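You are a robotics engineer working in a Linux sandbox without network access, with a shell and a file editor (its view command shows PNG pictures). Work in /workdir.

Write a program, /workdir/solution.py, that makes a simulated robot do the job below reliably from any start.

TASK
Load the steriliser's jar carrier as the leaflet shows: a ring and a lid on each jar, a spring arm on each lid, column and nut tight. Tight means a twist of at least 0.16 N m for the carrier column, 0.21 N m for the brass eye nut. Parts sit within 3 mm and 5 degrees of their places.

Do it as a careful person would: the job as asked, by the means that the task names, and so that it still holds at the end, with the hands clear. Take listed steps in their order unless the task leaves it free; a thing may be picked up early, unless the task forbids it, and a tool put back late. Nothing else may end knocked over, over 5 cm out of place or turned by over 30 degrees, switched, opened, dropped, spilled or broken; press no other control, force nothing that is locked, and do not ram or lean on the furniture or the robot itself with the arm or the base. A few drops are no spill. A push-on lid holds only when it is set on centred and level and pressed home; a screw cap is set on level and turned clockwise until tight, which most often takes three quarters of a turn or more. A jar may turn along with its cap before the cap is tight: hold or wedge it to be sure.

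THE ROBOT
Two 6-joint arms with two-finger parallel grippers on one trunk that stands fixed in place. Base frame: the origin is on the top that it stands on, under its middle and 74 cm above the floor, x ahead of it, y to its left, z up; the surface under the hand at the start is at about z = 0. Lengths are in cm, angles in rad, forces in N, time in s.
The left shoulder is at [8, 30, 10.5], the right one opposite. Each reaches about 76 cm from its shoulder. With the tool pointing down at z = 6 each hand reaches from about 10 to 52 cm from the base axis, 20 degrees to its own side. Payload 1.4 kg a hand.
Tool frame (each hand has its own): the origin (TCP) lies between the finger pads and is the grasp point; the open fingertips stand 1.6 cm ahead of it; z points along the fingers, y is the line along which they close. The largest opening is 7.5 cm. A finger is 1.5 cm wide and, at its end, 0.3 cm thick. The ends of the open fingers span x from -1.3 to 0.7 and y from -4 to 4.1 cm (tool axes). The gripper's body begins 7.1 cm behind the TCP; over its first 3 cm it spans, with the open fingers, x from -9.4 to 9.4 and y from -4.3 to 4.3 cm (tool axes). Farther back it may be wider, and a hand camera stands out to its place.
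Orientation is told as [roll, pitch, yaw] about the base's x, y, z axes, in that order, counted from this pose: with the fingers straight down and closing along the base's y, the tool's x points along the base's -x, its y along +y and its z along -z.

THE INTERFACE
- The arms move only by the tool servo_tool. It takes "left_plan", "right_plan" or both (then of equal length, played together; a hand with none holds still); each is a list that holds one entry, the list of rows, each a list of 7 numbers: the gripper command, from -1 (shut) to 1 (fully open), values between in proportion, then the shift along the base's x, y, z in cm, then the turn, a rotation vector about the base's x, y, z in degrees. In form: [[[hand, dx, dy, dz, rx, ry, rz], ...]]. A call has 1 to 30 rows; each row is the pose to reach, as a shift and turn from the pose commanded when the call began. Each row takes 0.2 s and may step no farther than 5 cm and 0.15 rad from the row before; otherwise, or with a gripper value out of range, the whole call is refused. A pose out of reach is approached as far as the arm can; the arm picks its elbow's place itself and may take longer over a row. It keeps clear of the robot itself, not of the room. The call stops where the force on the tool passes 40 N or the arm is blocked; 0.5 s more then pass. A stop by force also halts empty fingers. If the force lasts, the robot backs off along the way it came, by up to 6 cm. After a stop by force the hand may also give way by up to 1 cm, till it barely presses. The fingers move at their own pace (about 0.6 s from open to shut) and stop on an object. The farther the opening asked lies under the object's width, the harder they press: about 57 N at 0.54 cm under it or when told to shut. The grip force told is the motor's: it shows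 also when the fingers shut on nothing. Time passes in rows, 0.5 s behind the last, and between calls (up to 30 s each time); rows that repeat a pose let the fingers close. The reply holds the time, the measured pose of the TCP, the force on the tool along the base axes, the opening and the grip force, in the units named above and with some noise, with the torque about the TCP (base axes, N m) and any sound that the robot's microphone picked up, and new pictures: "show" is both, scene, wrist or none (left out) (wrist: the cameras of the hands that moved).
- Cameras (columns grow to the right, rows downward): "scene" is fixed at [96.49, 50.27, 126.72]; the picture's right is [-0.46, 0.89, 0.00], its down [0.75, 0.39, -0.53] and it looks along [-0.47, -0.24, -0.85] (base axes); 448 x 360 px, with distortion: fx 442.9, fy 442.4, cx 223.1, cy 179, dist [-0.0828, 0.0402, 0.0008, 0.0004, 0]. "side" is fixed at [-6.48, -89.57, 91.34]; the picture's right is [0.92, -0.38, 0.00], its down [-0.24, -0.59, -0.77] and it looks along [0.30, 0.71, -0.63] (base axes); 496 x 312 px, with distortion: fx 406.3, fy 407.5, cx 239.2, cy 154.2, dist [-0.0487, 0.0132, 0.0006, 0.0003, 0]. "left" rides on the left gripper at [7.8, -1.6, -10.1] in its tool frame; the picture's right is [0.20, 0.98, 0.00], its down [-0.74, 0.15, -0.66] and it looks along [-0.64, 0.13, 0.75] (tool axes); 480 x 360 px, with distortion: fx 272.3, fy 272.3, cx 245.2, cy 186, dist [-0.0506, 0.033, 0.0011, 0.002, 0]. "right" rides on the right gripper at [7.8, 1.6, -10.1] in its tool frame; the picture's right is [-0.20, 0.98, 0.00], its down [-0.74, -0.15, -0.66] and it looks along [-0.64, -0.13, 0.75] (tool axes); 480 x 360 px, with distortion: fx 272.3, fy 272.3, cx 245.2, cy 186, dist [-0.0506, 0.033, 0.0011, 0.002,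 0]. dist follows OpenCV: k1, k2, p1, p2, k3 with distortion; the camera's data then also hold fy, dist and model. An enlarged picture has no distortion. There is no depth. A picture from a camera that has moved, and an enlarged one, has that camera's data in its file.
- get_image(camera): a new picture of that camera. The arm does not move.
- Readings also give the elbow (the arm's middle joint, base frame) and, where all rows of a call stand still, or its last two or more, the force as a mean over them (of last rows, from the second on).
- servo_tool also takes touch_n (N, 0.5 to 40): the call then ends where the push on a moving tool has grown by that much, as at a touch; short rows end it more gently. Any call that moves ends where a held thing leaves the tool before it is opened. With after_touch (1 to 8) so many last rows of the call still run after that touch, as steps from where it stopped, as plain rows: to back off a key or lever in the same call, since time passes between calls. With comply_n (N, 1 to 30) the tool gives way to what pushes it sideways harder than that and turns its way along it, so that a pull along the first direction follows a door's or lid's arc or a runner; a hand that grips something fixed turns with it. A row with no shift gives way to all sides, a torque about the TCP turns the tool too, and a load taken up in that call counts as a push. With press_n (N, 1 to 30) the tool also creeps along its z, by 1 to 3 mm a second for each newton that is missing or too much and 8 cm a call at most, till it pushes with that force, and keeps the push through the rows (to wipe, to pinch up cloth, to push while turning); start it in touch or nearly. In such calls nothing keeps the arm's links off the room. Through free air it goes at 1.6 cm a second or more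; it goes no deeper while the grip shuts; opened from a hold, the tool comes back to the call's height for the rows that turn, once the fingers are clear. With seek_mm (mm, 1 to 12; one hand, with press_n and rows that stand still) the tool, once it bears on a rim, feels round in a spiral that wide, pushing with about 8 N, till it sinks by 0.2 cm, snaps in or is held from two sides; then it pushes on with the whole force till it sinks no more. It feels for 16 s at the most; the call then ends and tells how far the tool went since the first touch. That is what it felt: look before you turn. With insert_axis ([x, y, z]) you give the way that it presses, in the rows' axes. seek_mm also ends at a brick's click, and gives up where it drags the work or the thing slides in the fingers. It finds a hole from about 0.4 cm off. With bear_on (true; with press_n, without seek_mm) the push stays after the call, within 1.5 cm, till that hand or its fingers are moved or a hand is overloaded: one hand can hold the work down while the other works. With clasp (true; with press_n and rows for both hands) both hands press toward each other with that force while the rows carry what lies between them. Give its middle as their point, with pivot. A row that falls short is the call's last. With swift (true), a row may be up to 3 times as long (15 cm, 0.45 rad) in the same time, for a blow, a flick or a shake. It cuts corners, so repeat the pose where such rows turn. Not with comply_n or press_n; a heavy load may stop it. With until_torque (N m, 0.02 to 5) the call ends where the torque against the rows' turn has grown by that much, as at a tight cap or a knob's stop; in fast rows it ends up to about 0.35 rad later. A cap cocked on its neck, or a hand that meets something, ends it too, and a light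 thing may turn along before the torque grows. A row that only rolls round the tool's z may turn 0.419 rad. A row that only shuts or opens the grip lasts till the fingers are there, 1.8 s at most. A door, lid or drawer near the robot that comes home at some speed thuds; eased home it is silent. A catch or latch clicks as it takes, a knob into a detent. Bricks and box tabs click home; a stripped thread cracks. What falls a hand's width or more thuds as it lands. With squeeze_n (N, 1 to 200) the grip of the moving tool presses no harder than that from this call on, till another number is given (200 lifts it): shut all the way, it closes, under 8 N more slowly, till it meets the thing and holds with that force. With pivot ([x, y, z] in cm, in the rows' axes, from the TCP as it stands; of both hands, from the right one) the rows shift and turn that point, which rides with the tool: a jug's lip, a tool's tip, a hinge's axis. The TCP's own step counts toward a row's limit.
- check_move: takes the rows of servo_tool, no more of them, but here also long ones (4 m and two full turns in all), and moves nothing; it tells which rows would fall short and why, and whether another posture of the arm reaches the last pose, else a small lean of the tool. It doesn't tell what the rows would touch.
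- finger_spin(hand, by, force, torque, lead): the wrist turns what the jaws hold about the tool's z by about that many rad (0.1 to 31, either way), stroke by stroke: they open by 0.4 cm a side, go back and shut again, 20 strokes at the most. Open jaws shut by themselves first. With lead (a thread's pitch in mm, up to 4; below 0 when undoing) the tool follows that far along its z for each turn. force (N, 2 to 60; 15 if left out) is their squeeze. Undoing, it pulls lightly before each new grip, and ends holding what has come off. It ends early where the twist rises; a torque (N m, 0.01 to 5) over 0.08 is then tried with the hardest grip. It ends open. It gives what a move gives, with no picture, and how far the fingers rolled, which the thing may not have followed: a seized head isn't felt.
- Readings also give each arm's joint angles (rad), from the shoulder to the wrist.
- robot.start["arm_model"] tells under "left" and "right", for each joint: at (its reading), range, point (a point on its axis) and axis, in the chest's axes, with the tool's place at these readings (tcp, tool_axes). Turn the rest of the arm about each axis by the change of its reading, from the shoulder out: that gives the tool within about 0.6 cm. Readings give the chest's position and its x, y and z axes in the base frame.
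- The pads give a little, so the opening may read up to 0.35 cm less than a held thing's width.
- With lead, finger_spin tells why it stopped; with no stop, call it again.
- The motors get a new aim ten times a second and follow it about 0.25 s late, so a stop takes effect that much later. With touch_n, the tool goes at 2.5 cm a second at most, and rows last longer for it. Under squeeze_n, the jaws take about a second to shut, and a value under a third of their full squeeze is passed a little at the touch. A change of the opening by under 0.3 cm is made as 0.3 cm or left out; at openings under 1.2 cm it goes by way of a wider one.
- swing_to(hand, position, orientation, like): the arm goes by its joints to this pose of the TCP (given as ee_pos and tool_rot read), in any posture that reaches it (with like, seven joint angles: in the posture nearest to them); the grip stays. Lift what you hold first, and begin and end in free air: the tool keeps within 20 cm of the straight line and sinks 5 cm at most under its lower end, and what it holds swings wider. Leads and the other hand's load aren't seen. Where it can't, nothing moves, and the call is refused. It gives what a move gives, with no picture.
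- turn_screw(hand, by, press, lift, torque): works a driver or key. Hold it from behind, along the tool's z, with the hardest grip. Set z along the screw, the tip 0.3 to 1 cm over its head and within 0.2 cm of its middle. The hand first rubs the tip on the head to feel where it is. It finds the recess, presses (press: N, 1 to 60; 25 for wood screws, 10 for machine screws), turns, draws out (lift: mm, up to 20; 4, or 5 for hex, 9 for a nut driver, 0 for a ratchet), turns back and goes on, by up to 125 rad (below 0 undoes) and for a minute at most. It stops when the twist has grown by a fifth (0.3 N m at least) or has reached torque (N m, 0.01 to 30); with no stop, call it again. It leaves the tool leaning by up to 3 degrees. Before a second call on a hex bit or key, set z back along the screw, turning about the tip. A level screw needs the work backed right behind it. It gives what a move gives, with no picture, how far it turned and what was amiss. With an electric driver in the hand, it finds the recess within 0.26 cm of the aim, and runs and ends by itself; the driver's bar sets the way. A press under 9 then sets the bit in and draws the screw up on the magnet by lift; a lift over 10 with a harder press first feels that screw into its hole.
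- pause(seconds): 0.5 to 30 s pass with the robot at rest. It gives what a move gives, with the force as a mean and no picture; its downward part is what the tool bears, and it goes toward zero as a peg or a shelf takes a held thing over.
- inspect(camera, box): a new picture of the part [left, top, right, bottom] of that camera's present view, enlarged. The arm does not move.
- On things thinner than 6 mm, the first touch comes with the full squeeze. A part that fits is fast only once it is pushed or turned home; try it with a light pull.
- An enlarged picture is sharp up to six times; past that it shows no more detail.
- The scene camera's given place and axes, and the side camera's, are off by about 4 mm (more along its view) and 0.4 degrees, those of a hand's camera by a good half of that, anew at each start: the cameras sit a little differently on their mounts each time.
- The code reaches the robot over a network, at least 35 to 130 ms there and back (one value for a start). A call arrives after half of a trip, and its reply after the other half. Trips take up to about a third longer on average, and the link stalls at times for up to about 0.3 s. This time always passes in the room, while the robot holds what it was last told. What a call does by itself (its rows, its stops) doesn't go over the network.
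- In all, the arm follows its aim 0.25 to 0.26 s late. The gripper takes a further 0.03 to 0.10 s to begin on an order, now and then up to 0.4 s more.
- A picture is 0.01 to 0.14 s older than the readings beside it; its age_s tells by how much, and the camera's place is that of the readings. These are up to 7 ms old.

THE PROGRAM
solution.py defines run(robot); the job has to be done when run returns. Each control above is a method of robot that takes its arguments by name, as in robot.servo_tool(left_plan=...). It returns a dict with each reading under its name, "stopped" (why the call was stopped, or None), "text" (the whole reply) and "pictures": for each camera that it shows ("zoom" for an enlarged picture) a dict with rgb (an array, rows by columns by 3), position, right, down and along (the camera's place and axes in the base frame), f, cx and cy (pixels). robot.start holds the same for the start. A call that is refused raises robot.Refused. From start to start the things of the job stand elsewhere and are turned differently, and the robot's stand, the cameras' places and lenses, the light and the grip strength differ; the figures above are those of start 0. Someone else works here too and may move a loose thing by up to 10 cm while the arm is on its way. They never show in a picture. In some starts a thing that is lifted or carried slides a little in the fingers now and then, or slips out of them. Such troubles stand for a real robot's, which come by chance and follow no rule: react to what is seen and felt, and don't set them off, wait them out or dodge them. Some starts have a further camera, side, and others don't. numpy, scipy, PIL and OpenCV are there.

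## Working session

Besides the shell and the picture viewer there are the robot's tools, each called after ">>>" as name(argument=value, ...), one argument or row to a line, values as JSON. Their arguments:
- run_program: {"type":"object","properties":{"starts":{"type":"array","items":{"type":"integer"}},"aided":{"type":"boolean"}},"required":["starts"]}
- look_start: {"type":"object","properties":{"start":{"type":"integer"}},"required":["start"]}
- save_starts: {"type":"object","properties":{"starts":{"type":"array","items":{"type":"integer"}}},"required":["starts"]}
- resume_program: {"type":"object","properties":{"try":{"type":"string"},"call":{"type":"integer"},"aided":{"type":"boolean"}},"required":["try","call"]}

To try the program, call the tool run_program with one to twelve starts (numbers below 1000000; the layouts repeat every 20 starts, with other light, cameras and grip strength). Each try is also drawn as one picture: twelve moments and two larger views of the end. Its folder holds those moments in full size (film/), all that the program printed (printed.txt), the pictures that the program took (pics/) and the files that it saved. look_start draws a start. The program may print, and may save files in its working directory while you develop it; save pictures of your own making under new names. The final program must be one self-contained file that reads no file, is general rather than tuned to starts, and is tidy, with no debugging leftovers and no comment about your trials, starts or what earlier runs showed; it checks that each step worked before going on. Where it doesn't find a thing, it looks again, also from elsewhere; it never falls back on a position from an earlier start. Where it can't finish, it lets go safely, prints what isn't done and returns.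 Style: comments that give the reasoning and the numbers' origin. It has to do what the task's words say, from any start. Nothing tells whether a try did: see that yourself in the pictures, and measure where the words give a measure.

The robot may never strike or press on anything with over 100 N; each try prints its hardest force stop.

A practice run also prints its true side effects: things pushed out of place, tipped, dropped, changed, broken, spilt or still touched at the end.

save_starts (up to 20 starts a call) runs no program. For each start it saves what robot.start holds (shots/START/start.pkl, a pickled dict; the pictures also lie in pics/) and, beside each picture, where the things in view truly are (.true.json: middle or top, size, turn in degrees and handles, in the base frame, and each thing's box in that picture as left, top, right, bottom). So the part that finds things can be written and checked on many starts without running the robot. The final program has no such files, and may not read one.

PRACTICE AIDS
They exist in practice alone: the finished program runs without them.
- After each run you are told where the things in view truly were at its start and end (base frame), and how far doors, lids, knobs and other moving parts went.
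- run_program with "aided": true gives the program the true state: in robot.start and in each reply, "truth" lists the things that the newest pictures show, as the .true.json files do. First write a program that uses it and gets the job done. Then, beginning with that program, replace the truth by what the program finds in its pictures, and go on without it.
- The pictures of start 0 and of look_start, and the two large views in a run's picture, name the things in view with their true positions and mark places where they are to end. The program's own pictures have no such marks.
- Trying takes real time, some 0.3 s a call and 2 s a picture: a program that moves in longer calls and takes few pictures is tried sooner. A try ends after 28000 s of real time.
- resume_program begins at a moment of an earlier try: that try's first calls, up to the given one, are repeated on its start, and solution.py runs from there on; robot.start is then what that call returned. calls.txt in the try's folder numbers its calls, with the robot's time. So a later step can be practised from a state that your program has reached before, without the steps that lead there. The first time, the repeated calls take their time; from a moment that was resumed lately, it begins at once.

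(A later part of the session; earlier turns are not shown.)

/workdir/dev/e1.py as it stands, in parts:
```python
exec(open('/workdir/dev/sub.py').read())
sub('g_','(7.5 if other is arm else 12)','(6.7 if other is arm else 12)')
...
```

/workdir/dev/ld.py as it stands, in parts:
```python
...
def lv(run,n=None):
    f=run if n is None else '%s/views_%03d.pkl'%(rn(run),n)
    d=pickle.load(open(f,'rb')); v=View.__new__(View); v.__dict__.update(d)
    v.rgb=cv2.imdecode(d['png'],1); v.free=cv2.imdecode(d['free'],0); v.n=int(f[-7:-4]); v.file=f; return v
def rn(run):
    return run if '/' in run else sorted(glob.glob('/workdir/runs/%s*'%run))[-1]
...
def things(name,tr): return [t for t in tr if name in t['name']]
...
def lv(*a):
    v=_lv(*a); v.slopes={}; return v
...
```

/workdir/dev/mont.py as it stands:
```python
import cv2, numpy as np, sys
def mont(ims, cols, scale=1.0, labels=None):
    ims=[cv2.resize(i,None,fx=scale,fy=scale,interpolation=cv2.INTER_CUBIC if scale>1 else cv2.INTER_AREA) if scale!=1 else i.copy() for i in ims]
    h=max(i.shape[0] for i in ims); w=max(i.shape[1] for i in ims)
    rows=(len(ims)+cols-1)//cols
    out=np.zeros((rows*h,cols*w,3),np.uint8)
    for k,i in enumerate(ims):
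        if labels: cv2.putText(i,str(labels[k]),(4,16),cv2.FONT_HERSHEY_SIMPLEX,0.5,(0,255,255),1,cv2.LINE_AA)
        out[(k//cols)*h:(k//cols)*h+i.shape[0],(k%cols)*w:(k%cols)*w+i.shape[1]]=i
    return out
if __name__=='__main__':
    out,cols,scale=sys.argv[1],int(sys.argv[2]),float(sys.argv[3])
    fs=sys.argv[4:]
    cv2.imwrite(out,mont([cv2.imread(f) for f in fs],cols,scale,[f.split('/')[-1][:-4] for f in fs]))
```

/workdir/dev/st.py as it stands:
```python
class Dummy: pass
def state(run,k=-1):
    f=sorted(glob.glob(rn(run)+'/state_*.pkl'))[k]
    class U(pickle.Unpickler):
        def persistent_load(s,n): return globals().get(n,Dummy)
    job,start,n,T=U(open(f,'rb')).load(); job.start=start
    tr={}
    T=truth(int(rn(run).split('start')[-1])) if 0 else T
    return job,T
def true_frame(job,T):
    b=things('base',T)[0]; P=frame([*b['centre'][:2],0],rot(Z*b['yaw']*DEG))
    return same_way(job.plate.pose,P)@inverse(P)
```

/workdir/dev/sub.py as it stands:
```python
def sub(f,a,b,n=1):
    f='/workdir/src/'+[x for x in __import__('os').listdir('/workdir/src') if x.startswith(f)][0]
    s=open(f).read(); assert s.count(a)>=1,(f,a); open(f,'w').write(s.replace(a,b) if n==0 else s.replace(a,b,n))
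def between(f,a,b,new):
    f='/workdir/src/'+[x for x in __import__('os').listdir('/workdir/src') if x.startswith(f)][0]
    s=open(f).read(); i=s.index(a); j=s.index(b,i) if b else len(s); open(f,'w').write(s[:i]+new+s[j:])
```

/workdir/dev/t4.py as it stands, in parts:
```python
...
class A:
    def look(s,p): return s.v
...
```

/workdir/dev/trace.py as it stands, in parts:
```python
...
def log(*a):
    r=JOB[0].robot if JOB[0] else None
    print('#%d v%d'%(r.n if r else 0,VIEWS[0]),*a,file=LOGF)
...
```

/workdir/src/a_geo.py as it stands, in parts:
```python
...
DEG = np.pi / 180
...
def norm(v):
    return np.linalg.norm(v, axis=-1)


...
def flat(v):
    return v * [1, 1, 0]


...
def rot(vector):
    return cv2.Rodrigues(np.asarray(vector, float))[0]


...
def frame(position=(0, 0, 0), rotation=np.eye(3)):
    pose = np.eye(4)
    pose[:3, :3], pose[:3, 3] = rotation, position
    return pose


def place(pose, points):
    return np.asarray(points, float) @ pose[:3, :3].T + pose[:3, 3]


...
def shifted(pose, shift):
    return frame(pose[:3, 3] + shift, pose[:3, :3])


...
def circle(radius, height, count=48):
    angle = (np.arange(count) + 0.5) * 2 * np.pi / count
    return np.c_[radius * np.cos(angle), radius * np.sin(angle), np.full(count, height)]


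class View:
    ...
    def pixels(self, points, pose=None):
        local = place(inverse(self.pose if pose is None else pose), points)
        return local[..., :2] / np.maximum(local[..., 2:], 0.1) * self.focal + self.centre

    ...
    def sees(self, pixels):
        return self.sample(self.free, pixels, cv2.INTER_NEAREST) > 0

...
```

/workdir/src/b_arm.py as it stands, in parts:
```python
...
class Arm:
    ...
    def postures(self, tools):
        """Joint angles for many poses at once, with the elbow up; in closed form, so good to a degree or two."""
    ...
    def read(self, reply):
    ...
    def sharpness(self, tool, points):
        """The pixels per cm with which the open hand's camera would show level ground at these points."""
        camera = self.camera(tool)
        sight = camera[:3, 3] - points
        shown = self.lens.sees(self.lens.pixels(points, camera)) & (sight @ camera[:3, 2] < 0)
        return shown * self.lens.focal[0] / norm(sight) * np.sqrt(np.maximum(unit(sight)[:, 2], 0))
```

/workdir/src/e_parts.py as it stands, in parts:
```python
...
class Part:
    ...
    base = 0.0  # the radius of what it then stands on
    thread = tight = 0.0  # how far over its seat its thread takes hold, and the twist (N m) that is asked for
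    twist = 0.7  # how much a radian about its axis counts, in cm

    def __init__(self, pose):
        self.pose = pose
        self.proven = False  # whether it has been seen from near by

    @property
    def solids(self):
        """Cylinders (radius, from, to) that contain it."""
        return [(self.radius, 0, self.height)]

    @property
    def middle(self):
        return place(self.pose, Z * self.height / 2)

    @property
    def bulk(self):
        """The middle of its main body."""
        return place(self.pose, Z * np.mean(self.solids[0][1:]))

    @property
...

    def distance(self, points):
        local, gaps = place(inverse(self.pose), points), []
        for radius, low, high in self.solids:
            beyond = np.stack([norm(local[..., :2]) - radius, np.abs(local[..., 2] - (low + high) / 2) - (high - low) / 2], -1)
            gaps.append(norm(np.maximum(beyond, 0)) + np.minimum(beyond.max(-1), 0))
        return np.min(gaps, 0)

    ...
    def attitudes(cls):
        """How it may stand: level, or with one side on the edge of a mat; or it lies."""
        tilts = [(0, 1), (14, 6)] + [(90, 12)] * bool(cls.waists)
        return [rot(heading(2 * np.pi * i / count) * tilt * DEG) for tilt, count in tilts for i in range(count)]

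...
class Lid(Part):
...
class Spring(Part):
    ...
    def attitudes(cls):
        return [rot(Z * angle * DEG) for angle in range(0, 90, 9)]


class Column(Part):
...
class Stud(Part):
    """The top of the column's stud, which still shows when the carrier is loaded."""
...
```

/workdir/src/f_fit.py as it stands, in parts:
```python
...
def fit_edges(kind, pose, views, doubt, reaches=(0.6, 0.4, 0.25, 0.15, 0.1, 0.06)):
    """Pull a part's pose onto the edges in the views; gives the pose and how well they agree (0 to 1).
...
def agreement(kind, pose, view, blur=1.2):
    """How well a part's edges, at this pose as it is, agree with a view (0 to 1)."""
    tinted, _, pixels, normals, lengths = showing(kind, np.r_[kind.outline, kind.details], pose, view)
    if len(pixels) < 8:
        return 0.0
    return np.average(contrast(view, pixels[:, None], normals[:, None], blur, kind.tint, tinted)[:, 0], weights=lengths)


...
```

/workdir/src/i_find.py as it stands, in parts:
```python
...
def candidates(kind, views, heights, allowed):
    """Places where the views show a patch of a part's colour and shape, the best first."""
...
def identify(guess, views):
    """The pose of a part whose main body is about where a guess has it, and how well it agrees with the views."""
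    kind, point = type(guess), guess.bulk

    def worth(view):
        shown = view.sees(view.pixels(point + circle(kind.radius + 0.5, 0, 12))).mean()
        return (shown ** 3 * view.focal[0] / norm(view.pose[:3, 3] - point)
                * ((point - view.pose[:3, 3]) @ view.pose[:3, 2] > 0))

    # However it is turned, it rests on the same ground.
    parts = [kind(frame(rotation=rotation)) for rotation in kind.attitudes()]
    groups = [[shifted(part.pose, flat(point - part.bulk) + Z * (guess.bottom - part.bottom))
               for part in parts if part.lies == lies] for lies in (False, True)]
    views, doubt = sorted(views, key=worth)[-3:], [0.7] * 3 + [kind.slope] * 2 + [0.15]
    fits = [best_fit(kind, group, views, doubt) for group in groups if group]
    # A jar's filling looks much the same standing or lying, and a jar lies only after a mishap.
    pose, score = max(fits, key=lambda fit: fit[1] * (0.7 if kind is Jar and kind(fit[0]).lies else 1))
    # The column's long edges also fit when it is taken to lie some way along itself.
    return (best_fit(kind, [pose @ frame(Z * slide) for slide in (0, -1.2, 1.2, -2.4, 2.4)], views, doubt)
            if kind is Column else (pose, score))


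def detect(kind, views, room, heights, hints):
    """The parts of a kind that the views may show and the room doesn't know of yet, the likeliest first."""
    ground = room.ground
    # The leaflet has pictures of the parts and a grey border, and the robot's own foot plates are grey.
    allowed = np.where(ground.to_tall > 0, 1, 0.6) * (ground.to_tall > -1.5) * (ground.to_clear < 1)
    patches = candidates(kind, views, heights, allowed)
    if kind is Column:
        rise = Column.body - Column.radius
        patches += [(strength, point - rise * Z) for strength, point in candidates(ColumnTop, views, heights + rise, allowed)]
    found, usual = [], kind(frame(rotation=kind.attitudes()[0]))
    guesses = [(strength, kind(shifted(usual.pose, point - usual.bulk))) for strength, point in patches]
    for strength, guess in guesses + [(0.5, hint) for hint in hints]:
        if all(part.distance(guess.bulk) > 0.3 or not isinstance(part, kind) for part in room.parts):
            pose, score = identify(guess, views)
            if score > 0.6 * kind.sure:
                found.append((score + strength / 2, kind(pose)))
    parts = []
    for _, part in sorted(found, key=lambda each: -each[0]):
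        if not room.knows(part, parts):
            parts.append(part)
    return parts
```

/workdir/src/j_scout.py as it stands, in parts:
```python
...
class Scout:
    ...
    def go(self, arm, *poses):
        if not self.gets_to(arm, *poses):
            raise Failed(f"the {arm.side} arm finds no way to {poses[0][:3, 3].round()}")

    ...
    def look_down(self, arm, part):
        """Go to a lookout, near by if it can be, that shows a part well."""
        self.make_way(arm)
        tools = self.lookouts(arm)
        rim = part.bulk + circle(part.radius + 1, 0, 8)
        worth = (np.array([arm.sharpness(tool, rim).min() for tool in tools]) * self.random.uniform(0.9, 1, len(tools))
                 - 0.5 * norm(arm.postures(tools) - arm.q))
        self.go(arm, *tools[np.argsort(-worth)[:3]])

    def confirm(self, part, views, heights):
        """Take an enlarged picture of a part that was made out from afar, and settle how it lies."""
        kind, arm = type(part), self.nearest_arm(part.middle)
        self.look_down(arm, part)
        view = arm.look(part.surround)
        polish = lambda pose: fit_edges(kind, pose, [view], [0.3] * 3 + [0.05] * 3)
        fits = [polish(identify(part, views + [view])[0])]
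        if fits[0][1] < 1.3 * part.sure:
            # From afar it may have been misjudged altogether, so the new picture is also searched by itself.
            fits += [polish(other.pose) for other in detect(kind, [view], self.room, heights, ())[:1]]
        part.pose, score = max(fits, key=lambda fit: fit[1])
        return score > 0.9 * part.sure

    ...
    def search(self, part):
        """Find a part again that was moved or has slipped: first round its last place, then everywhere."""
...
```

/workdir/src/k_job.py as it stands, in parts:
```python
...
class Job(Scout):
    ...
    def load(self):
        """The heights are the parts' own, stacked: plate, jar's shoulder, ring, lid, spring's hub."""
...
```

```bash
cd /workdir; for r in runs/041*; do grep "confirm column" $r/log.txt | head -2 | sed "s/^/${r:14} /; s/  */ /g" | cut -c1-140; done; cat dev/vw.py; python3 dev/vw.py 3 1 041_start93:43,58 041_start89:43 2>&1 | tail -3
```

```text
100 #104 v48 confirm column True 0.70 [17.95 32.56 1.26] moved 0.3 tilt 91.4 err [-0.04 0.21 -0.14] true tilt 90
101 #105 v47 confirm column True 0.70 [20.47 41.79 1.47] moved 0.5 tilt 89.9 err [0.14 0.18 0.07] true tilt 90
102 #106 v48 confirm column True 0.68 [24.06 38.07 2.25] moved 0.2 tilt 80.9 err [-0.06 0.04 -0.05] true tilt 81
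86 #105 v47 confirm column True 0.71 [21.54 31.78 1.48] moved 0.2 tilt 90.1 err [-0.11 0. 0.08] true tilt 90
88 #102 v46 confirm column True 0.66 [17.1 53.64 1.44] moved 0.1 tilt 90.6 err [-0.16 0.2 0.04] true tilt 90
89 #101 v46 confirm column True 0.53 [22.3 39.33 2.22] moved 4.1 tilt 86.4 err [-4.04 -0.92 0.22] true tilt 90
89 #179 v73 confirm column True 0.71 [10.3 60.06 1.51] moved 0.3 tilt 93.9 err [-0.19 0.22 0.21] true tilt 92
90 #104 v47 confirm column True 0.64 [ 8.88 47.79 1.5 ] moved 0.2 tilt 90.4 err [0.01 0.35 0.1 ] true tilt 90
91 #103 v47 confirm column True 0.65 [27.19 31.93 2.23] moved 0.2 tilt 90.2 err [0.02 0.08 0.03] true tilt 90
93 #101 v46 confirm column True 0.64 [15.05 37.53 1.41] moved 3.9 tilt 90.2 err [-2.73 -2.49 0.01] true tilt 90
93 #181 v73 confirm column True 0.54 [14.26 65.58 1.55] moved 0.1 tilt 93.0 err [0.11 0.26 0.25] true tilt 92
95 #104 v46 confirm column True 0.74 [16.41 30.87 1.41] moved 4.0 tilt 90.6 err [-2.25 -3.09 0.01] true tilt 90
95 #183 v72 confirm column True 0.75 [15.46 53.61 1.4 ] moved 0.3 tilt 92.4 err [0.06 0.13 0.1 ] true tilt 92
96 #101 v46 confirm column True 0.73 [14.69 53.29 1.41] moved 0.2 tilt 89.5 err [-0.06 0.31 0.01] true tilt 90
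99 #105 v48 confirm column True 0.73 [13.64 47.73 1.24] moved 0.2 tilt 92.4 err [-0.1 0.17 -0.06] true tilt 92
exec(open('/workdir/dev/ld.py').read())
# vw.py cols scale run:n,n,n ...
ims=[];L=[]
for a in sys.argv[3:]:
    run,ns=a.split(':')
    for n in ns.split(','): ims.append(bgr(lv(run,int(n)))); L.append(run[-2:]+':'+n)
cv2.imwrite('/workdir/v/a.png',mont(ims,int(sys.argv[1]),float(sys.argv[2]),L))
```

```bash
cd /workdir; python3 dev/vw.py 3 0.8 041_start93:46,58 041_start89:46,58 041_start95:46,58
```

```text
(no output)
```

View /workdir/v/a.png

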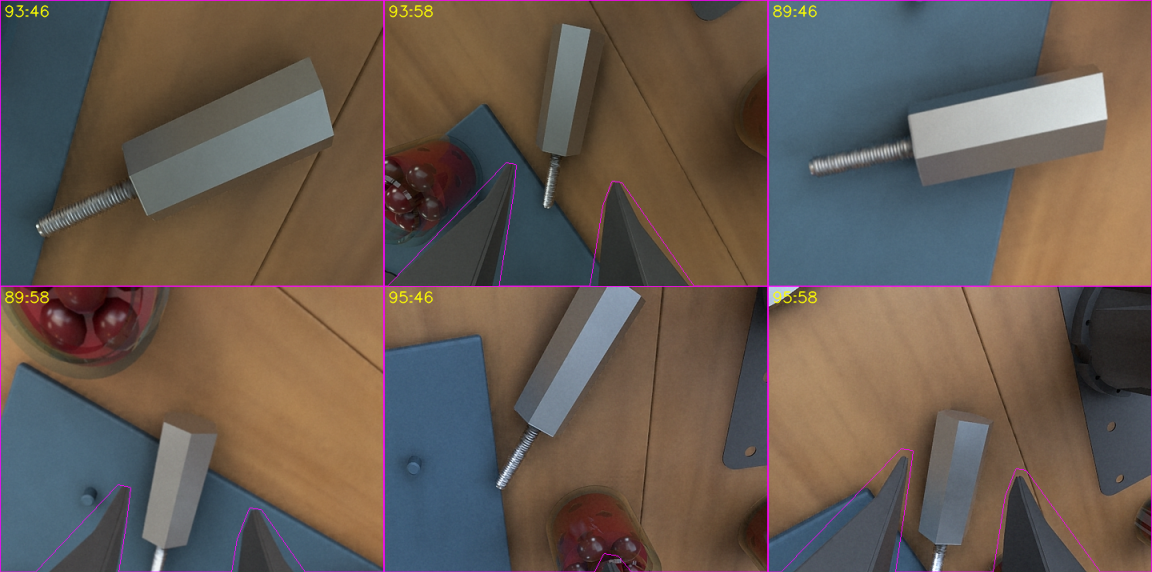

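```bash
cd /workdir; cat > dev/t15.py <<'E'
exec(open('/workdir/dev/ld.py').read()); exec(open('/workdir/dev/st.py').read())
import re
FL=frame(Z*Column.body,rot(X*np.pi))
def stud(pose,v): return np.mean([agreement(Stud,pose@frame(Z*z),v) for z in (7.4,9.2)])
for run in sorted(d[14:] for d in glob.glob('/workdir/runs/04[01]*')):
    L=open(rn(run)+'/log.txt').read().split('FILL 1 ')[0].split('\n'); n0=int([l for l in L if 'SURVEY' in l][0].split()[1][1:])
    m=[m for l in L if (m:=re.search(r'v(\d+) +confirm (column) (True|False) [\d.]+ \[([^\]]*)\].*err \[([^\]]*)\] true tilt (\d+)',l))][0]
    vs=[v for v in [lv(run,n) for n in range(n0+1,n0+21)] if v.focal[0]<300]; v=lv(run,int(m[1])); c=np.array(m[4].split(),float)-np.array(m[5].split(),float)
    p=min([p for s,p in candidates(Column,vs,np.array([Column.level]),1)],key=lambda p:norm(p-c)); usual=Column(frame(rotation=Column.attitudes()[0]))
    used=[]; _b=best_fit
    def best_fit(k,p,vv,d): used[:]=vv; return _b(k,p,vv,d)
    pose,s0=identify(Column(shifted(usual.pose,p-usual.bulk)),vs); first=norm(Column(pose).middle-c)
    pose,s=identify(Column(pose),vs+[v]); best_fit=_b
    if norm(Column(pose).middle-c)>2: pose=pose@FL
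    d=[.7]*3+[.15]*3; a,sa=fit_edges(Column,pose,used,d); b,sb=fit_edges(Column,pose@FL,used,d)
    a1,sa1=fit_edges(Column,a,[v],[.3]*3+[.05]*3); b1,sb1=fit_edges(Column,b,[v],[.3]*3+[.05]*3)
    vis=lambda p:v.sees(v.pixels(place(p,np.outer(np.linspace(7,10.6,10),Z)))).mean()
    print(run[-3:],'first %.1f'%first,'3v %.2f %.2f'%(sa,sb),'1v %.2f %.2f'%(sa1,sb1),'vis %.1f %.1f'%(vis(a),vis(b)),'stud',np.array([stud(a,w) for w in used]),np.array([stud(b,w) for w in used]),'%.2f %.2f'%(stud(a1,v),stud(b1,v)))
E
(ulimit -v 3000000; python3 -W ignore dev/t15.py)
```

```text
t66 first 0.4 3v 0.61 0.46 1v 0.71 0.63 vis 1.0 0.4 stud [0.   0.24 0.51] [0.07 0.05 0.03] 0.55 0.01
t67 first 0.4 3v 0.65 0.56 1v 0.71 0.75 vis 1.0 0.4 stud [0.57 0.56 0.39] [0.04 0.06 0.05] 0.39 0.03
t68 first 0.2 3v 0.66 0.53 1v 0.69 0.68 vis 1.0 0.4 stud [0.64 0.68 0.49] [0.06 0.06 0.01] 0.49 0.01
t70 first 0.1 3v 0.53 0.45 1v 0.66 0.68 vis 1.0 0.0 stud [0.   0.59 0.46] [0.05 0.   0.  ] 0.52 0.00
t72 first 0.5 3v 0.74 0.63 1v 0.77 0.70 vis 1.0 0.8 stud [0.58 0.6  0.47] [0.04 0.03 0.02] 0.53 0.02
t73 first 0.3 3v 0.60 0.52 1v 0.66 0.66 vis 1.0 0.4 stud [0.7  0.65 0.4 ] [0.08 0.   0.07] 0.43 0.05
t74 first 0.1 3v 0.66 0.58 1v 0.62 0.55 vis 1.0 0.9 stud [0.57 0.59 0.51] [0.18 0.12 0.07] 0.48 0.06
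t75 first 0.3 3v 0.69 0.60 1v 0.70 0.57 vis 0.0 1.0 stud [0.69 0.67 0.  ] [0.   0.01 0.11] 0.00 0.11
t76 first 0.3 3v 0.67 0.59 1v 0.63 0.58 vis 1.0 0.8 stud [0.   0.67 0.42] [0.26 0.27 0.11] 0.47 0.10
t77 first 0.2 3v 0.69 0.53 1v 0.72 0.55 vis 0.0 1.0 stud [0.64 0.65 0.  ] [0.07 0.03 0.05] 0.00 0.05
t82 first 0.3 3v 0.69 0.62 1v 0.70 0.63 vis 0.8 0.7 stud [0.61 0.59 0.32] [0.03 0.   0.04] 0.38 0.05
t83 first 0.1 3v 0.54 0.44 1v 0.70 0.62 vis 1.0 0.7 stud [0.58 0.64 0.36] [0.06 0.   0.02] 0.58 0.01
100 first 0.5 3v 0.66 0.58 1v 0.70 0.60 vis 0.3 1.0 stud [0.   0.54 0.22] [0.   0.23 0.21] 0.21 0.21
101 first 0.5 3v 0.73 0.62 1v 0.69 0.66 vis 1.0 0.4 stud [0.56 0.6  0.58] [0.06 0.06 0.03] 0.58 0.02
102 first 0.2 3v 0.71 0.63 1v 0.68 0.60 vis 0.6 0.8 stud [0.57 0.6  0.16] [0.03 0.   0.01] 0.15 0.02
t86 first 0.3 3v 0.70 0.58 1v 0.72 0.67 vis 1.0 0.2 stud [0.   0.58 0.64] [0.03 0.05 0.  ] 0.64 0.00
t88 first 0.2 3v 0.62 0.54 1v 0.66 0.61 vis 1.0 0.7 stud [0.48 0.69 0.51] [0.   0.08 0.06] 0.51 0.06
t89 first 0.1 3v 0.55 0.48 1v 0.51 0.47 vis 1.0 0.4 stud [0.67 0.68 0.4 ] [0.12 0.04 0.03] 0.37 0.02
t90 first 0.2 3v 0.58 0.47 1v 0.51 0.42 vis 0.4 1.0 stud [0.52 0.69 0.06] [0.06 0.06 0.02] 0.24 0.02
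t91 first 0.2 3v 0.71 0.63 1v 0.65 0.61 vis 0.9 1.0 stud [0.66 0.65 0.38] [0.34 0.3  0.22] 0.37 0.25
t93 first 0.2 3v 0.62 0.50 1v 0.53 0.53 vis 1.0 0.5 stud [0.73 0.7  0.36] [0.06 0.09 0.07] 0.41 0.05
t95 first 0.3 3v 0.66 0.68 1v 0.66 0.74 vis 1.0 0.0 stud [0.59 0.67 0.43] [0. 0. 0.] 0.49 0.00
t96 first 0.3 3v 0.68 0.61 1v 0.74 0.69 vis 1.0 0.6 stud [0.71 0.66 0.47] [0.27 0.32 0.01] 0.48 0.01
t99 first 0.1 3v 0.65 0.53 1v 0.73 0.67 vis 1.0 0.6 stud [0.62 0.62 0.49] [0.07 0.06 0.04] 0.60 0.03
```

```bash
cd /workdir; for r in runs/041*; do grep -v "      edge" $r/log.txt | grep -B4 -A4 "check \(lid\|spring\) False" | grep -v "plate True\|^--" | sed "s/^/${r:14} /" | sed 's/  */ /g; s/\[ /[/g; s/ \]/]/g; s/true tilt/tt/; s/\([^0-9]\)0\.\([0-9]\)/\1.\2/g; s/; the commanded.*//' | cut -c1-130; done
```

```text
100 #638 v169 see lid held True .34 moved [.02 .06 -0.] .2deg tilt .7 err [.13 .05 -.03] tt 2
100 #644 v169 lowered True [-.09 .13 -.01] [.4 -.7 -.9]
100 #648 v170 plate False [0. 0. 0.] .0deg .34
100 #649 v171 see lid True .33 moved [-.48 -.32 .15] 3.1deg tilt 3.1 err [-.17 -.44 .12] tt 0
100 #649 v171 check lid False off [-.48 -.32 .15] [3.05 -.64 -0.]
100 #649 v171 take left lid [33.37 16.26 7.92] lean 10 tool z [.18 .01 -.98]
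100 #652 v172 see lid True .44 moved [.16 .31 -.04] 1.9deg tilt 4.1 err [-.01 -.13 .08] tt 0
100 #654 v173 see lid True .39 moved [-.02 -.06 -0.] .8deg tilt 3.3 err [-.02 -.19 .08] tt 0
100 #657 v173 shut w 5.27 gf 14.9 miss [.02 .06 -.1] F [.1 -.5 -.7] [1.2 .1 .3] dt 2.9
101 #613 v162 see lid held True .31 moved [.03 -.11 -.04] .1deg tilt .1 err [.02 .13 -.14] tt 1
101 #619 v162 lowered True [-.03 .01 .08] [-1.2 -2.3 3.3]
101 #624 v164 see lid True .37 moved [-.26 -.27 .16] 7.0deg tilt 7.0 err [-.17 -.12 -.04] tt 6
101 #624 v164 check lid False off [-.21 -.2 .17] [4.5 -5.32 -0.]
101 #624 v164 take left lid [29.56 17.87 7.96] lean 10 tool z [.19 -.06 -.98]
101 #627 v165 see lid True .43 moved [.23 .13 -.1] 1.3deg tilt 5.8 err [.06 .01 -.13] tt 6
101 #629 v166 see lid True .41 moved [0. .03 .01] .4deg tilt 5.5 err [.06 .03 -.12] tt 6
101 #632 v166 shut w 5.35 gf 11.7 miss [-.06 .04 -.08] F [-.3 -.5 -1.7] [.4 -.8 .5] dt 2.8
101 #698 v186 see spring held True .63 moved [-.03 -.1 -.05] .4deg tilt .8 err [.04 -.05 -.14] tt 1
101 #705 v186 lowered True [-.19 -.03 -.09] [2.2 -.4 1.7]
101 #710 v188 see spring True .54 moved [-.02 .04 -.2] .1deg tilt .1 err [.05 -.05 -.2] tt 0
101 #710 v188 check spring False off [-.14 .08 -.21] [-.12 -0. 9.4]
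101 #710 v188 take left spring [32.63 23.87 8.9] lean 10 tool z [.17 .04 -.98]
101 #713 v189 see spring True .53 moved [-.02 -.01 .02] .3deg tilt .2 err [.03 -.05 -.19] tt 0
101 #715 v190 see spring True .52 moved [.03 .06 .02] .3deg tilt .3 err [.06 0. -.17] tt 0
101 #718 v190 shut w 2.64 gf 27.9 miss [.11 .01 -.03] F [-.9 .5 -1.1] [-.2 .1 .7] dt 2.4
88 #549 v148 see lid held True .43 moved [-0. .14 .03] .2deg tilt .7 err [.01 -.07 .06] tt 1
88 #555 v148 lowered True [-.17 0. -.08] [.4 0. 1.6]
88 #560 v150 see lid True .49 moved [-.29 -.1 .05] 6.0deg tilt 6.0 err [-.12 -.14 .05] tt 0
88 #560 v150 check lid False off [-.27 -.1 .11] [4.03 -4.44 -0.]
88 #560 v150 take left lid [33.07 18.58 7.85] lean 0 tool z [.08 .07 -.99]
88 #563 v151 see lid True .54 moved [.15 .17 -.13] 4.6deg tilt 1.4 err [.03 .03 -.08] tt 0
88 #566 v152 see lid True .55 moved [.01 .01 .01] .8deg tilt .6 err [.04 .04 -.07] tt 0
88 #570 v152 shut w 5.26 gf 17.0 miss [.03 0. .16] F [-.1 .3 .1] [-.7 1.3 -.2] dt 3.1
89 #780 v208 see lid held True .34 moved [-.02 .03 -.03] .3deg tilt .2 err [.11 .01 .03] tt 1
89 #786 v208 lowered True [-.04 .01 -.02] [-.2 0. 1.5]
89 #790 v209 plate False [0. 0. 0.] .0deg .17
89 #791 v210 see lid True .36 moved [-.74 -.36 .19] 2.2deg tilt 2.2 err [-.63 -.42 .13] tt 0
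89 #791 v210 check lid False off [-.74 -.36 .19] [1.73 -1.33 -0.]
89 #791 v210 take left lid [24.84 19.03 7.93] lean 10 tool z [.18 -.05 -.98]
89 #794 v211 see lid True .45 moved [.52 .36 -.2] 1.4deg tilt 3.0 err [-.11 -.06 -.07] tt 0
89 #797 v212 see lid True .41 moved [.02 -.02 .01] .5deg tilt 3.2 err [-.09 -.08 -.06] tt 0
89 #802 v212 shut w 5.34 gf 13.2 miss [-.04 .06 .04] F [1. -1. -.6] [1. -1.1 -.2] dt 2.6
91 #595 v160 see lid held True .38 moved [-0. -.01 -0.] .3deg tilt .1 err [.14 -.1 -.07] tt 1
91 #601 v160 lowered True [-.16 .1 -.11] [-1.5 .5 .8]
91 #606 v162 see lid True .33 moved [.1 -.18 -.19] 5.4deg tilt 5.4 err [.33 -.34 -.21] tt 0
91 #606 v162 check lid False off [.12 -.2 -.19] [3.44 4.19 -0.]
91 #606 v162 take left lid [32.84 8.8 7.59] lean 20 tool z [.1 -.24 -.97]
91 #609 v163 see lid True .32 moved [.09 -.08 -.19] 1.3deg tilt 6.4 err [.42 -.42 -.4] tt 0
91 #611 v164 see lid True .34 moved [-.37 .36 .23] 9.8deg tilt 3.6 err [.04 -.06 -.18] tt 0
91 #616 v164 shut w 5.3 gf 10.2 miss [.06 .1 -.04] F [1.9 -.6 .3] [1.2 -1.2 .7] dt 2.7
95 #628 v168 see lid held True .41 moved [-0. 0. .01] .0deg tilt .1 err [-.05 -.1 -.06] tt 1
95 #634 v168 lowered True [-.02 .05 -.08] [-.1 .6 1.5]
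95 #639 v170 see lid True .38 moved [.05 .9 .25] 7.6deg tilt 7.6 err [0. .76 .25] tt 0
95 #639 v170 check lid False off [-.06 .86 .24] [-7.58 -.27 0.]
95 #639 v170 take left lid [24.97 8.57 8.05] lean 10 tool z [.15 -.23 -.96]
95 #642 v171 see lid True .38 moved [-.1 -.78 -.36] 5.6deg tilt 3.4 err [-.1 -.02 -.11] tt 0
95 #644 v172 see lid True .32 moved [-.03 -.01 .01] .6deg tilt 3.8 err [-.13 -.03 -.1] tt 0
95 #647 v172 shut w 5.33 gf 11.8 miss [.04 -.03 .11] F [-.1 -.9 -.1] [.7 -.1 .1] dt 2.7
96 #588 v156 see lid held True .35 moved [-.03 -.02 .01] .5deg tilt .1 err [.18 -.16 -.02] tt 1
96 #594 v156 lowered True [-.04 .06 -.02] [0. -.7 2.]
96 #599 v158 see lid True .37 moved [-.17 .15 -.08] 6.0deg tilt 6.0 err [.02 .03 -.14] tt 0
96 #599 v158 check lid False off [-.1 .17 -.05] [-5.61 -2.23 0.]
96 #599 v158 take left lid [33.52 18.63 7.66] lean 0 tool z [.04 -.1 -.99]
96 #602 v159 see lid True .38 moved [.01 .02 .08] 1.4deg tilt 5.8 err [.03 .05 -.05] tt 0
96 #604 v160 see lid True .33 moved [.05 .05 -.06] .6deg tilt 5.2 err [.08 .09 -.12] tt 0
96 #608 v160 shut w 5.34 gf 10.9 miss [-.01 -.06 .02] F [1.3 -.7 0.] [.8 -1.2 1.] dt 2.8
96 #672 v180 see lid held True .37 moved [-.15 -.01 -.26] .7deg tilt 1.0 err [.16 .03 .02] tt 1
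96 #678 v180 lowered True [-.17 .1 -.01] [1. -.9 3.]
96 #683 v182 see lid True .30 moved [.26 .25 -.25] 4.1deg tilt 4.1 err [.51 .09 -.28] tt 0
96 #683 v182 check lid False off [.34 .31 -.25] [-.79 4. 0.]
96 #683 v182 take left lid [25.01 20.28 7.52] lean 10 tool z [.1 .03 -.99]
96 #686 v183 see lid True .42 moved [-.52 -.28 .24] 11.6deg tilt 10.4 err [-0. -.2 -.04] tt 0
96 #688 v184 see lid True .34 moved [0. -.08 -.09] .6deg tilt 9.8 err [0. -.27 -.14] tt 0
96 #692 v184 shut w 5.34 gf 13.7 miss [-.01 -.04 .02] F [.6 -.3 -.1] [.3 .4 1.1] dt 2.6
99 #713 v187 see lid held True .37 moved [-.05 -.04 -.17] 2.0deg tilt 2.5 err [.15 -.04 .01] tt 4
99 #719 v187 lowered True [-.11 -.01 -.03] [2.4 .2 -.2]
99 #724 v189 see lid True .35 moved [-.52 -.3 .04] 4.2deg tilt 4.2 err [-.3 -.39 .08] tt 0
99 #724 v189 check lid False off [-.51 -.29 .03] [3.69 -1.94 -0.]
99 #724 v189 take left lid [19.9 21.26 7.88] lean 10 tool z [.21 .06 -.98]
99 #727 v190 see lid True .36 moved [.18 .06 -.06] .6deg tilt 4.4 err [-.12 -.32 .02] tt 0
99 #729 v191 see lid True .33 moved [.01 .04 -.02] .4deg tilt 4.3 err [-.11 -.29 0.] tt 0
99 #733 v191 shut w 5.33 gf 11.2 miss [-.06 .02 -.02] F [.6 -.1 .2] [.6 .2 1.2] dt 2.8
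```

```bash
cd /workdir; python3 - <<'E'
exec(open('dev/sub.py').read())
sub('e_','''    def distance(self, points):
        local, gaps''','''    @property
    def range(self):
        """Points round all that it may cover, however it is turned about its main body."""
        return self.bulk + circle(norm(place(self.pose, self.hull) - self.bulk).max() + 0.5, 0, 12)

    def distance(self, points):
        local, gaps''')
sub('i_','view.sees(view.pixels(point + circle(kind.radius + 0.5, 0, 12))).mean()','view.sees(view.pixels(guess.range)).mean()')
between('i_','''    # The column's long edges also fit''','def detect(','''    if kind is not Column:
        return pose, score
    # The column's long edges also fit some way along itself, and end for end: only its stud tells the ends apart.
    fits = [best_fit(kind, [pose @ frame(Z * slide) for slide in (0, -1.2, 1.2, -2.4, 2.4)], views, doubt)]
    if kind(pose).lies:
        fits.append(fit_edges(kind, fits[0][0] @ frame(Z * kind.body, rot(X * np.pi)), views, doubt))
    return max(fits, key=lambda fit: sum(agreement(Stud, fit[0] @ frame(Z * (kind.height - below)), view)
                                         for below in (Stud.height, 2 * Stud.height) for view in views))


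''')
between('j_','''        rim = part.bulk + circle(part.radius + 1, 0, 8)''','''        self.go(arm, *tools[np.argsort(-worth)[:3]])''','''        sharpness = np.array([arm.sharpness(tool, part.range) for tool in tools])
        worth = ((sharpness.min(1) + 0.2 * sharpness.mean(1)) * self.random.uniform(0.9, 1, len(tools))
                 - 0.6 * norm(arm.postures(tools) - arm.q))
''')
between('j_','''        view = arm.look(part.surround)
        polish''','''        return score > 0.9 * part.sure''','''        view = arm.look(np.r_[part.surround, part.range])
        polish = lambda pose: fit_edges(kind, pose, [view], [0.3] * 3 + [0.05] * 3)
        part.pose, score = polish(identify(part, views + [view])[0])
        if score < 1.2 * part.sure:
            # From afar it may have been misjudged altogether, so the new picture is also searched by itself.
            for other in detect(kind, [view], self.room, heights, ())[:1]:
                pose, rival = polish(other.pose)
                if rival > 1.15 * score:
                    part.pose, score = pose, rival
''')
E
cat > dev/t16.py <<'E'
exec(open('/workdir/dev/ld.py').read()); exec(open('/workdir/dev/st.py').read())
import re
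D=[]
for run in sorted(d[14:] for d in glob.glob('/workdir/runs/04[01]*')+glob.glob('/workdir/runs/03[5-9]*')):
    if not os.path.exists(rn(run)+'/log.txt'): continue
    L=open(rn(run)+'/log.txt').read().split('\n')
    for a,b in zip(L,L[1:]):
        m=re.search(r'v(\d+) +see lid +True [\d.]+ moved \[([^\]]*)\] ([\d.]+)deg tilt ([\d.]+) err \[([^\]]*)\] true tilt (\d+)',a)
        if m and 'check lid' in b:
            v=lv(run,int(m[1])); mv,err=np.array(m[2].split(),float),np.array(m[5].split(),float)
            off=np.array(re.search(r'off \[([^\]]*)\]',b)[1].split(),float)
            job,T=state(run,-1); c=[place(job.W,np.array(t['centre'])) for t in things('jar lid',v.truth)]
            c=min(c,key=lambda c:norm(v.pixels(c)-v.size/2)+1000*(c[2]<7))
            D.append((run,int(m[1]),c+err-mv,c,int(m[6]),'True' in b))
pickle.dump(D,open('/workdir/dev/lids.pkl','wb')); print(len(D),[(d[0],d[1],d[4],d[5],(d[3]-d[2]).round(2)) for d in D if d[4]>0 or abs(d[3][2]-7.75)>.1])
E
python3 -W ignore dev/t16.py
```

```text
144 [('041_start101', 164, 6, False, array([-0.09, -0.15,  0.2 ]))]
```

```bash
cd /workdir; cat > dev/t17.py <<'E'
exec(open('/workdir/dev/ld.py').read())
D=pickle.load(open('/workdir/dev/lids.pkl','rb')); R=[]
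for run,n,home,c,tt,ok in D:
    v=lv(run,n); p0=frame(home-Z*Lid.height/2)
    f,sf=fit_edges(Lid,p0,[v],[.5]*3+[.1]*3)
    t,st=fit_edges(Lid,p0,[v],[.15]*3+[.01]*3,(.25,.15,.1,.06))
    m,sm=fit_edges(Lid,t,[v],[.15]*3+[.06]*3,(.25,.15,.1,.06))
    r=[tt,ok,sf,between(f[:3,2],Z)/DEG,norm(flat(Lid(f).middle-home)),st,between(t[:3,2],Z)/DEG,norm(flat(Lid(t).middle-home)),(Lid(t).middle-home)[2],sm,between(m[:3,2],Z)/DEG,norm(flat(Lid(m).middle-home))]
    R.append(r)
    if not ok or r[10]>3.5 or st<.27: print(run[-3:],n,np.array(r))
R=np.array(R); print(np.percentile(R[R[:,0]==0],[0,10,50,90,100],axis=0))
E
python3 -W ignore dev/t17.py
```

```text
t38 178 [ 0.    1.    0.29  4.87  0.14  0.2   0.02  0.04 -0.04  0.3   3.4   0.1 ]
t39 184 [ 0.    1.    0.29  2.22  0.28  0.41  0.09  0.16 -0.12  0.36  3.63  0.21]
t45 167 [ 0.    1.    0.41  2.64  0.34  0.21  0.    0.04 -0.03  0.44  0.14  0.2 ]
t49 179 [ 0.    1.    0.35  0.76  0.22  0.26  0.03  0.07 -0.08  0.31  1.22  0.08]
t51 159 [ 0.    1.    0.34  2.04  0.2   0.22  0.04  0.05 -0.08  0.42  0.57  0.16]
t60 166 [ 0.    1.    0.32  2.59  0.14  0.2   0.02  0.05 -0.04  0.29  2.61  0.01]
t62 184 [0.   1.   0.32 4.81 0.2  0.19 0.02 0.05 0.04 0.2  0.76 0.05]
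t63 194 [0.   0.   0.34 4.69 0.17 0.16 0.   0.01 0.01 0.23 4.15 0.02]
t63 218 [ 0.    0.    0.32  3.09  0.15  0.43  0.02  0.11 -0.08  0.42  0.34  0.13]
t66 160 [ 0.    0.    0.27  1.35  0.13  0.49  0.09  0.1  -0.09  0.47  0.52  0.1 ]
t66 176 [ 0.    1.    0.23  3.23  0.23  0.26  0.15  0.03 -0.05  0.28  0.65  0.07]
t67 162 [ 0.    1.    0.33  5.3   0.14  0.2   0.03  0.03 -0.01  0.32  3.65  0.07]
t72 160 [ 0.    0.    0.32  5.08  0.26  0.44  0.11  0.13 -0.11  0.45  0.43  0.11]
t73 190 [ 0.    1.    0.31  2.16  0.19  0.2   0.02  0.05 -0.06  0.27  2.02  0.07]
t73 198 [ 0.    0.    0.35  3.83  0.39  0.42  0.14  0.17 -0.03  0.42  0.5   0.17]
t74 172 [ 0.    0.    0.49  0.12  0.18  0.49  0.03  0.17 -0.07  0.49  0.17  0.18]
t75 156 [ 0.    0.    0.26  4.95  0.22  0.43  0.03  0.07 -0.08  0.43  0.13  0.07]
t76 189 [ 0.    1.    0.33  1.03  0.23  0.2   0.01  0.02 -0.05  0.31  2.07  0.03]
t77 193 [ 0.    1.    0.34  2.67  0.17  0.23  0.03  0.07 -0.09  0.47  0.36  0.2 ]
t77 209 [ 0.    1.    0.31  0.79  0.18  0.25  0.06  0.03 -0.06  0.29  1.16  0.02]
t83 172 [ 0.    0.    0.28  1.59  0.12  0.41  0.02  0.05 -0.05  0.41  0.81  0.06]
100 163 [0.   1.   0.32 3.26 0.11 0.19 0.   0.03 0.01 0.19 0.27 0.05]
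100 171 [ 0.    0.    0.26  4.16  0.29  0.38  0.12  0.18 -0.07  0.38  0.4   0.18]
101 156 [ 0.    1.    0.28  4.39  0.24  0.24  0.03  0.04 -0.05  0.39  0.33  0.17]
101 164 [6.   0.   0.38 7.26 0.36 0.27 0.   0.06 0.07 0.31 1.47 0.08]
t88 150 [ 0.    0.    0.49  5.87  0.31  0.49  0.09  0.12 -0.11  0.42  1.47  0.16]
t88 166 [0.   1.   0.32 5.37 0.16 0.19 0.02 0.05 0.05 0.2  0.79 0.04]
t89 194 [0.   1.   0.31 3.08 0.2  0.16 0.02 0.01 0.01 0.25 2.81 0.03]
t89 210 [ 0.    0.    0.29  1.83  0.12  0.29  0.02  0.07 -0.02  0.29  1.76  0.06]
t91 162 [ 0.    0.    0.32  5.27  0.23  0.45  0.11  0.16 -0.09  0.44  0.32  0.17]
t91 186 [0.   1.   0.32 1.04 0.15 0.26 0.13 0.03 0.   0.29 0.87 0.05]
t95 170 [ 0.    0.    0.28  5.47  0.26  0.41  0.02  0.09 -0.08  0.41  0.07  0.09]
t96 158 [ 0.    0.    0.36  3.99  0.26  0.48  0.01  0.11 -0.07  0.48  0.1   0.11]
t96 182 [ 0.    0.    0.31  4.12  0.33  0.25  0.01  0.09 -0.06  0.42  0.33  0.22]
t99 189 [ 0.    0.    0.23  2.89  0.19  0.26  0.06  0.05 -0.1   0.37  0.51  0.13]
[[ 0.    0.    0.23  0.07  0.02  0.16  0.    0.01 -0.17  0.19  0.07  0.01]
 [ 0.    0.    0.28  0.28  0.09  0.25  0.02  0.04 -0.11  0.31  0.14  0.06]
 [ 0.    1.    0.36  2.93  0.2   0.45  0.06  0.1  -0.07  0.44  0.35  0.11]
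 [ 0.    1.    0.51  4.78  0.29  0.51  0.13  0.16 -0.02  0.52  2.06  0.19]
 [ 0.    1.    0.59  6.06  0.44  0.59  0.22  0.22  0.05  0.59  4.15  0.31]]
```

```bash
cd /workdir; cat > dev/t17.py <<'E'
exec(open('/workdir/dev/ld.py').read())
D=pickle.load(open('/workdir/dev/lids.pkl','rb')); R=[]
for run,n,home,c,tt,ok in D:
    v=lv(run,n); p0=frame(home-Z*Lid.height/2); fine=(.2,.15,.1,.06)
    F=[fit_edges(Lid,p0,[v],[.5]*3+[.1]*3), fit_edges(Lid,p0,[v],[.5]*3+[.1]*3,fine),
       fit_edges(Lid,p0,[v],[.5]*3+[.005]*3), fit_edges(Lid,p0,[v],[.3,.3,.15]+[.005]*3,(.4,.25,.2,.15,.1,.06)),
       max((fit_edges(Lid,shifted(p0,o),[v],[.2]*3+[.01]*3,fine) for o in np.r_[[0*X],circle(.2,0,6)]),key=lambda f:f[1])]
    R.append([[s,between(f[:3,2],Z)/DEG,norm(flat(Lid(f).middle-home)),(Lid(f).middle-home)[2]] for f,s in F])
    if tt: print(np.array(R[-1]))
R=np.array(R); pickle.dump(R,open('/tmp/R.pkl','wb')); T=np.array([d[4] for d in D])==0
for i in range(5): print(i,np.percentile(R[T,i],[0,10,50,90,100],axis=0).T.round(2).tolist())
for use in ([0,1],[0,2],[0,3],[0,4],[0,1,2]):
    k=np.array(use)[R[:,use,0].argmax(1)]; r=R[np.arange(len(R)),k]; print(use,np.percentile(r[T],[0,10,50,90,97,100],axis=0).T.round(2).tolist())
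print(np.sort(R[T,0,0]/R[T,4,0])[-12:],R[~T,0,0]/R[~T,4,0])
E
python3 -W ignore dev/t17.py
```

```text
[[0.38 7.26 0.36 0.15]
 [0.32 2.32 0.19 0.01]
 [0.28 0.01 0.04 0.1 ]
 [0.27 0.01 0.09 0.05]
 [0.27 0.01 0.06 0.07]]
0 [[0.23, 0.28, 0.36, 0.51, 0.59], [0.07, 0.28, 2.93, 4.78, 6.06], [0.02, 0.09, 0.2, 0.29, 0.44], [-0.34, -0.23, -0.08, 0.05, 0.28]]
1 [[0.2, 0.29, 0.4, 0.51, 0.59], [0.06, 0.16, 0.78, 2.81, 4.39], [0.01, 0.06, 0.11, 0.2, 0.3], [-0.35, -0.23, -0.11, -0.04, 0.01]]
2 [[0.21, 0.26, 0.43, 0.51, 0.59], [0.0, 0.0, 0.01, 0.03, 0.05], [0.02, 0.09, 0.17, 0.43, 0.6], [-0.42, -0.25, -0.08, 0.14, 0.4]]
3 [[0.16, 0.25, 0.45, 0.51, 0.59], [0.0, 0.0, 0.01, 0.03, 0.05], [0.01, 0.07, 0.12, 0.19, 0.25], [-0.16, -0.1, -0.06, -0.01, 0.02]]
4 [[0.21, 0.38, 0.45, 0.52, 0.59], [0.01, 0.02, 0.05, 0.11, 0.2], [0.01, 0.08, 0.13, 0.23, 0.29], [-0.17, -0.12, -0.07, -0.03, 0.01]]
[0, 1] [[0.27, 0.31, 0.42, 0.52, 0.55, 0.59], [0.06, 0.16, 0.75, 3.19, 4.7, 5.87], [0.01, 0.07, 0.13, 0.24, 0.31, 0.44], [-0.35, -0.23, -0.1, -0.03, -0.0, 0.25]]
[0, 2] [[0.27, 0.32, 0.44, 0.51, 0.55, 0.59], [0.0, 0.0, 0.02, 3.84, 4.85, 5.87], [0.02, 0.09, 0.16, 0.32, 0.42, 0.45], [-0.4, -0.19, -0.08, 0.04, 0.11, 0.28]]
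[0, 3] [[0.23, 0.33, 0.45, 0.51, 0.55, 0.59], [0.0, 0.01, 0.02, 2.0, 4.86, 5.87], [0.01, 0.08, 0.13, 0.2, 0.24, 0.31], [-0.3, -0.13, -0.07, -0.03, -0.0, 0.06]]
[0, 4] [[0.31, 0.38, 0.45, 0.52, 0.55, 0.59], [0.01, 0.02, 0.06, 0.31, 0.79, 5.87], [0.01, 0.08, 0.13, 0.23, 0.27, 0.31], [-0.28, -0.12, -0.07, -0.03, -0.01, 0.06]]
[0, 1, 2] [[0.29, 0.33, 0.44, 0.52, 0.55, 0.59], [0.0, 0.01, 0.26, 2.53, 3.46, 5.87], [0.01, 0.07, 0.13, 0.23, 0.31, 0.44], [-0.4, -0.18, -0.09, -0.04, -0.01, 0.25]]
[1.   1.   1.01 1.01 1.01 1.02 1.02 1.02 1.08 1.15 1.28 1.51] [1.38]
```

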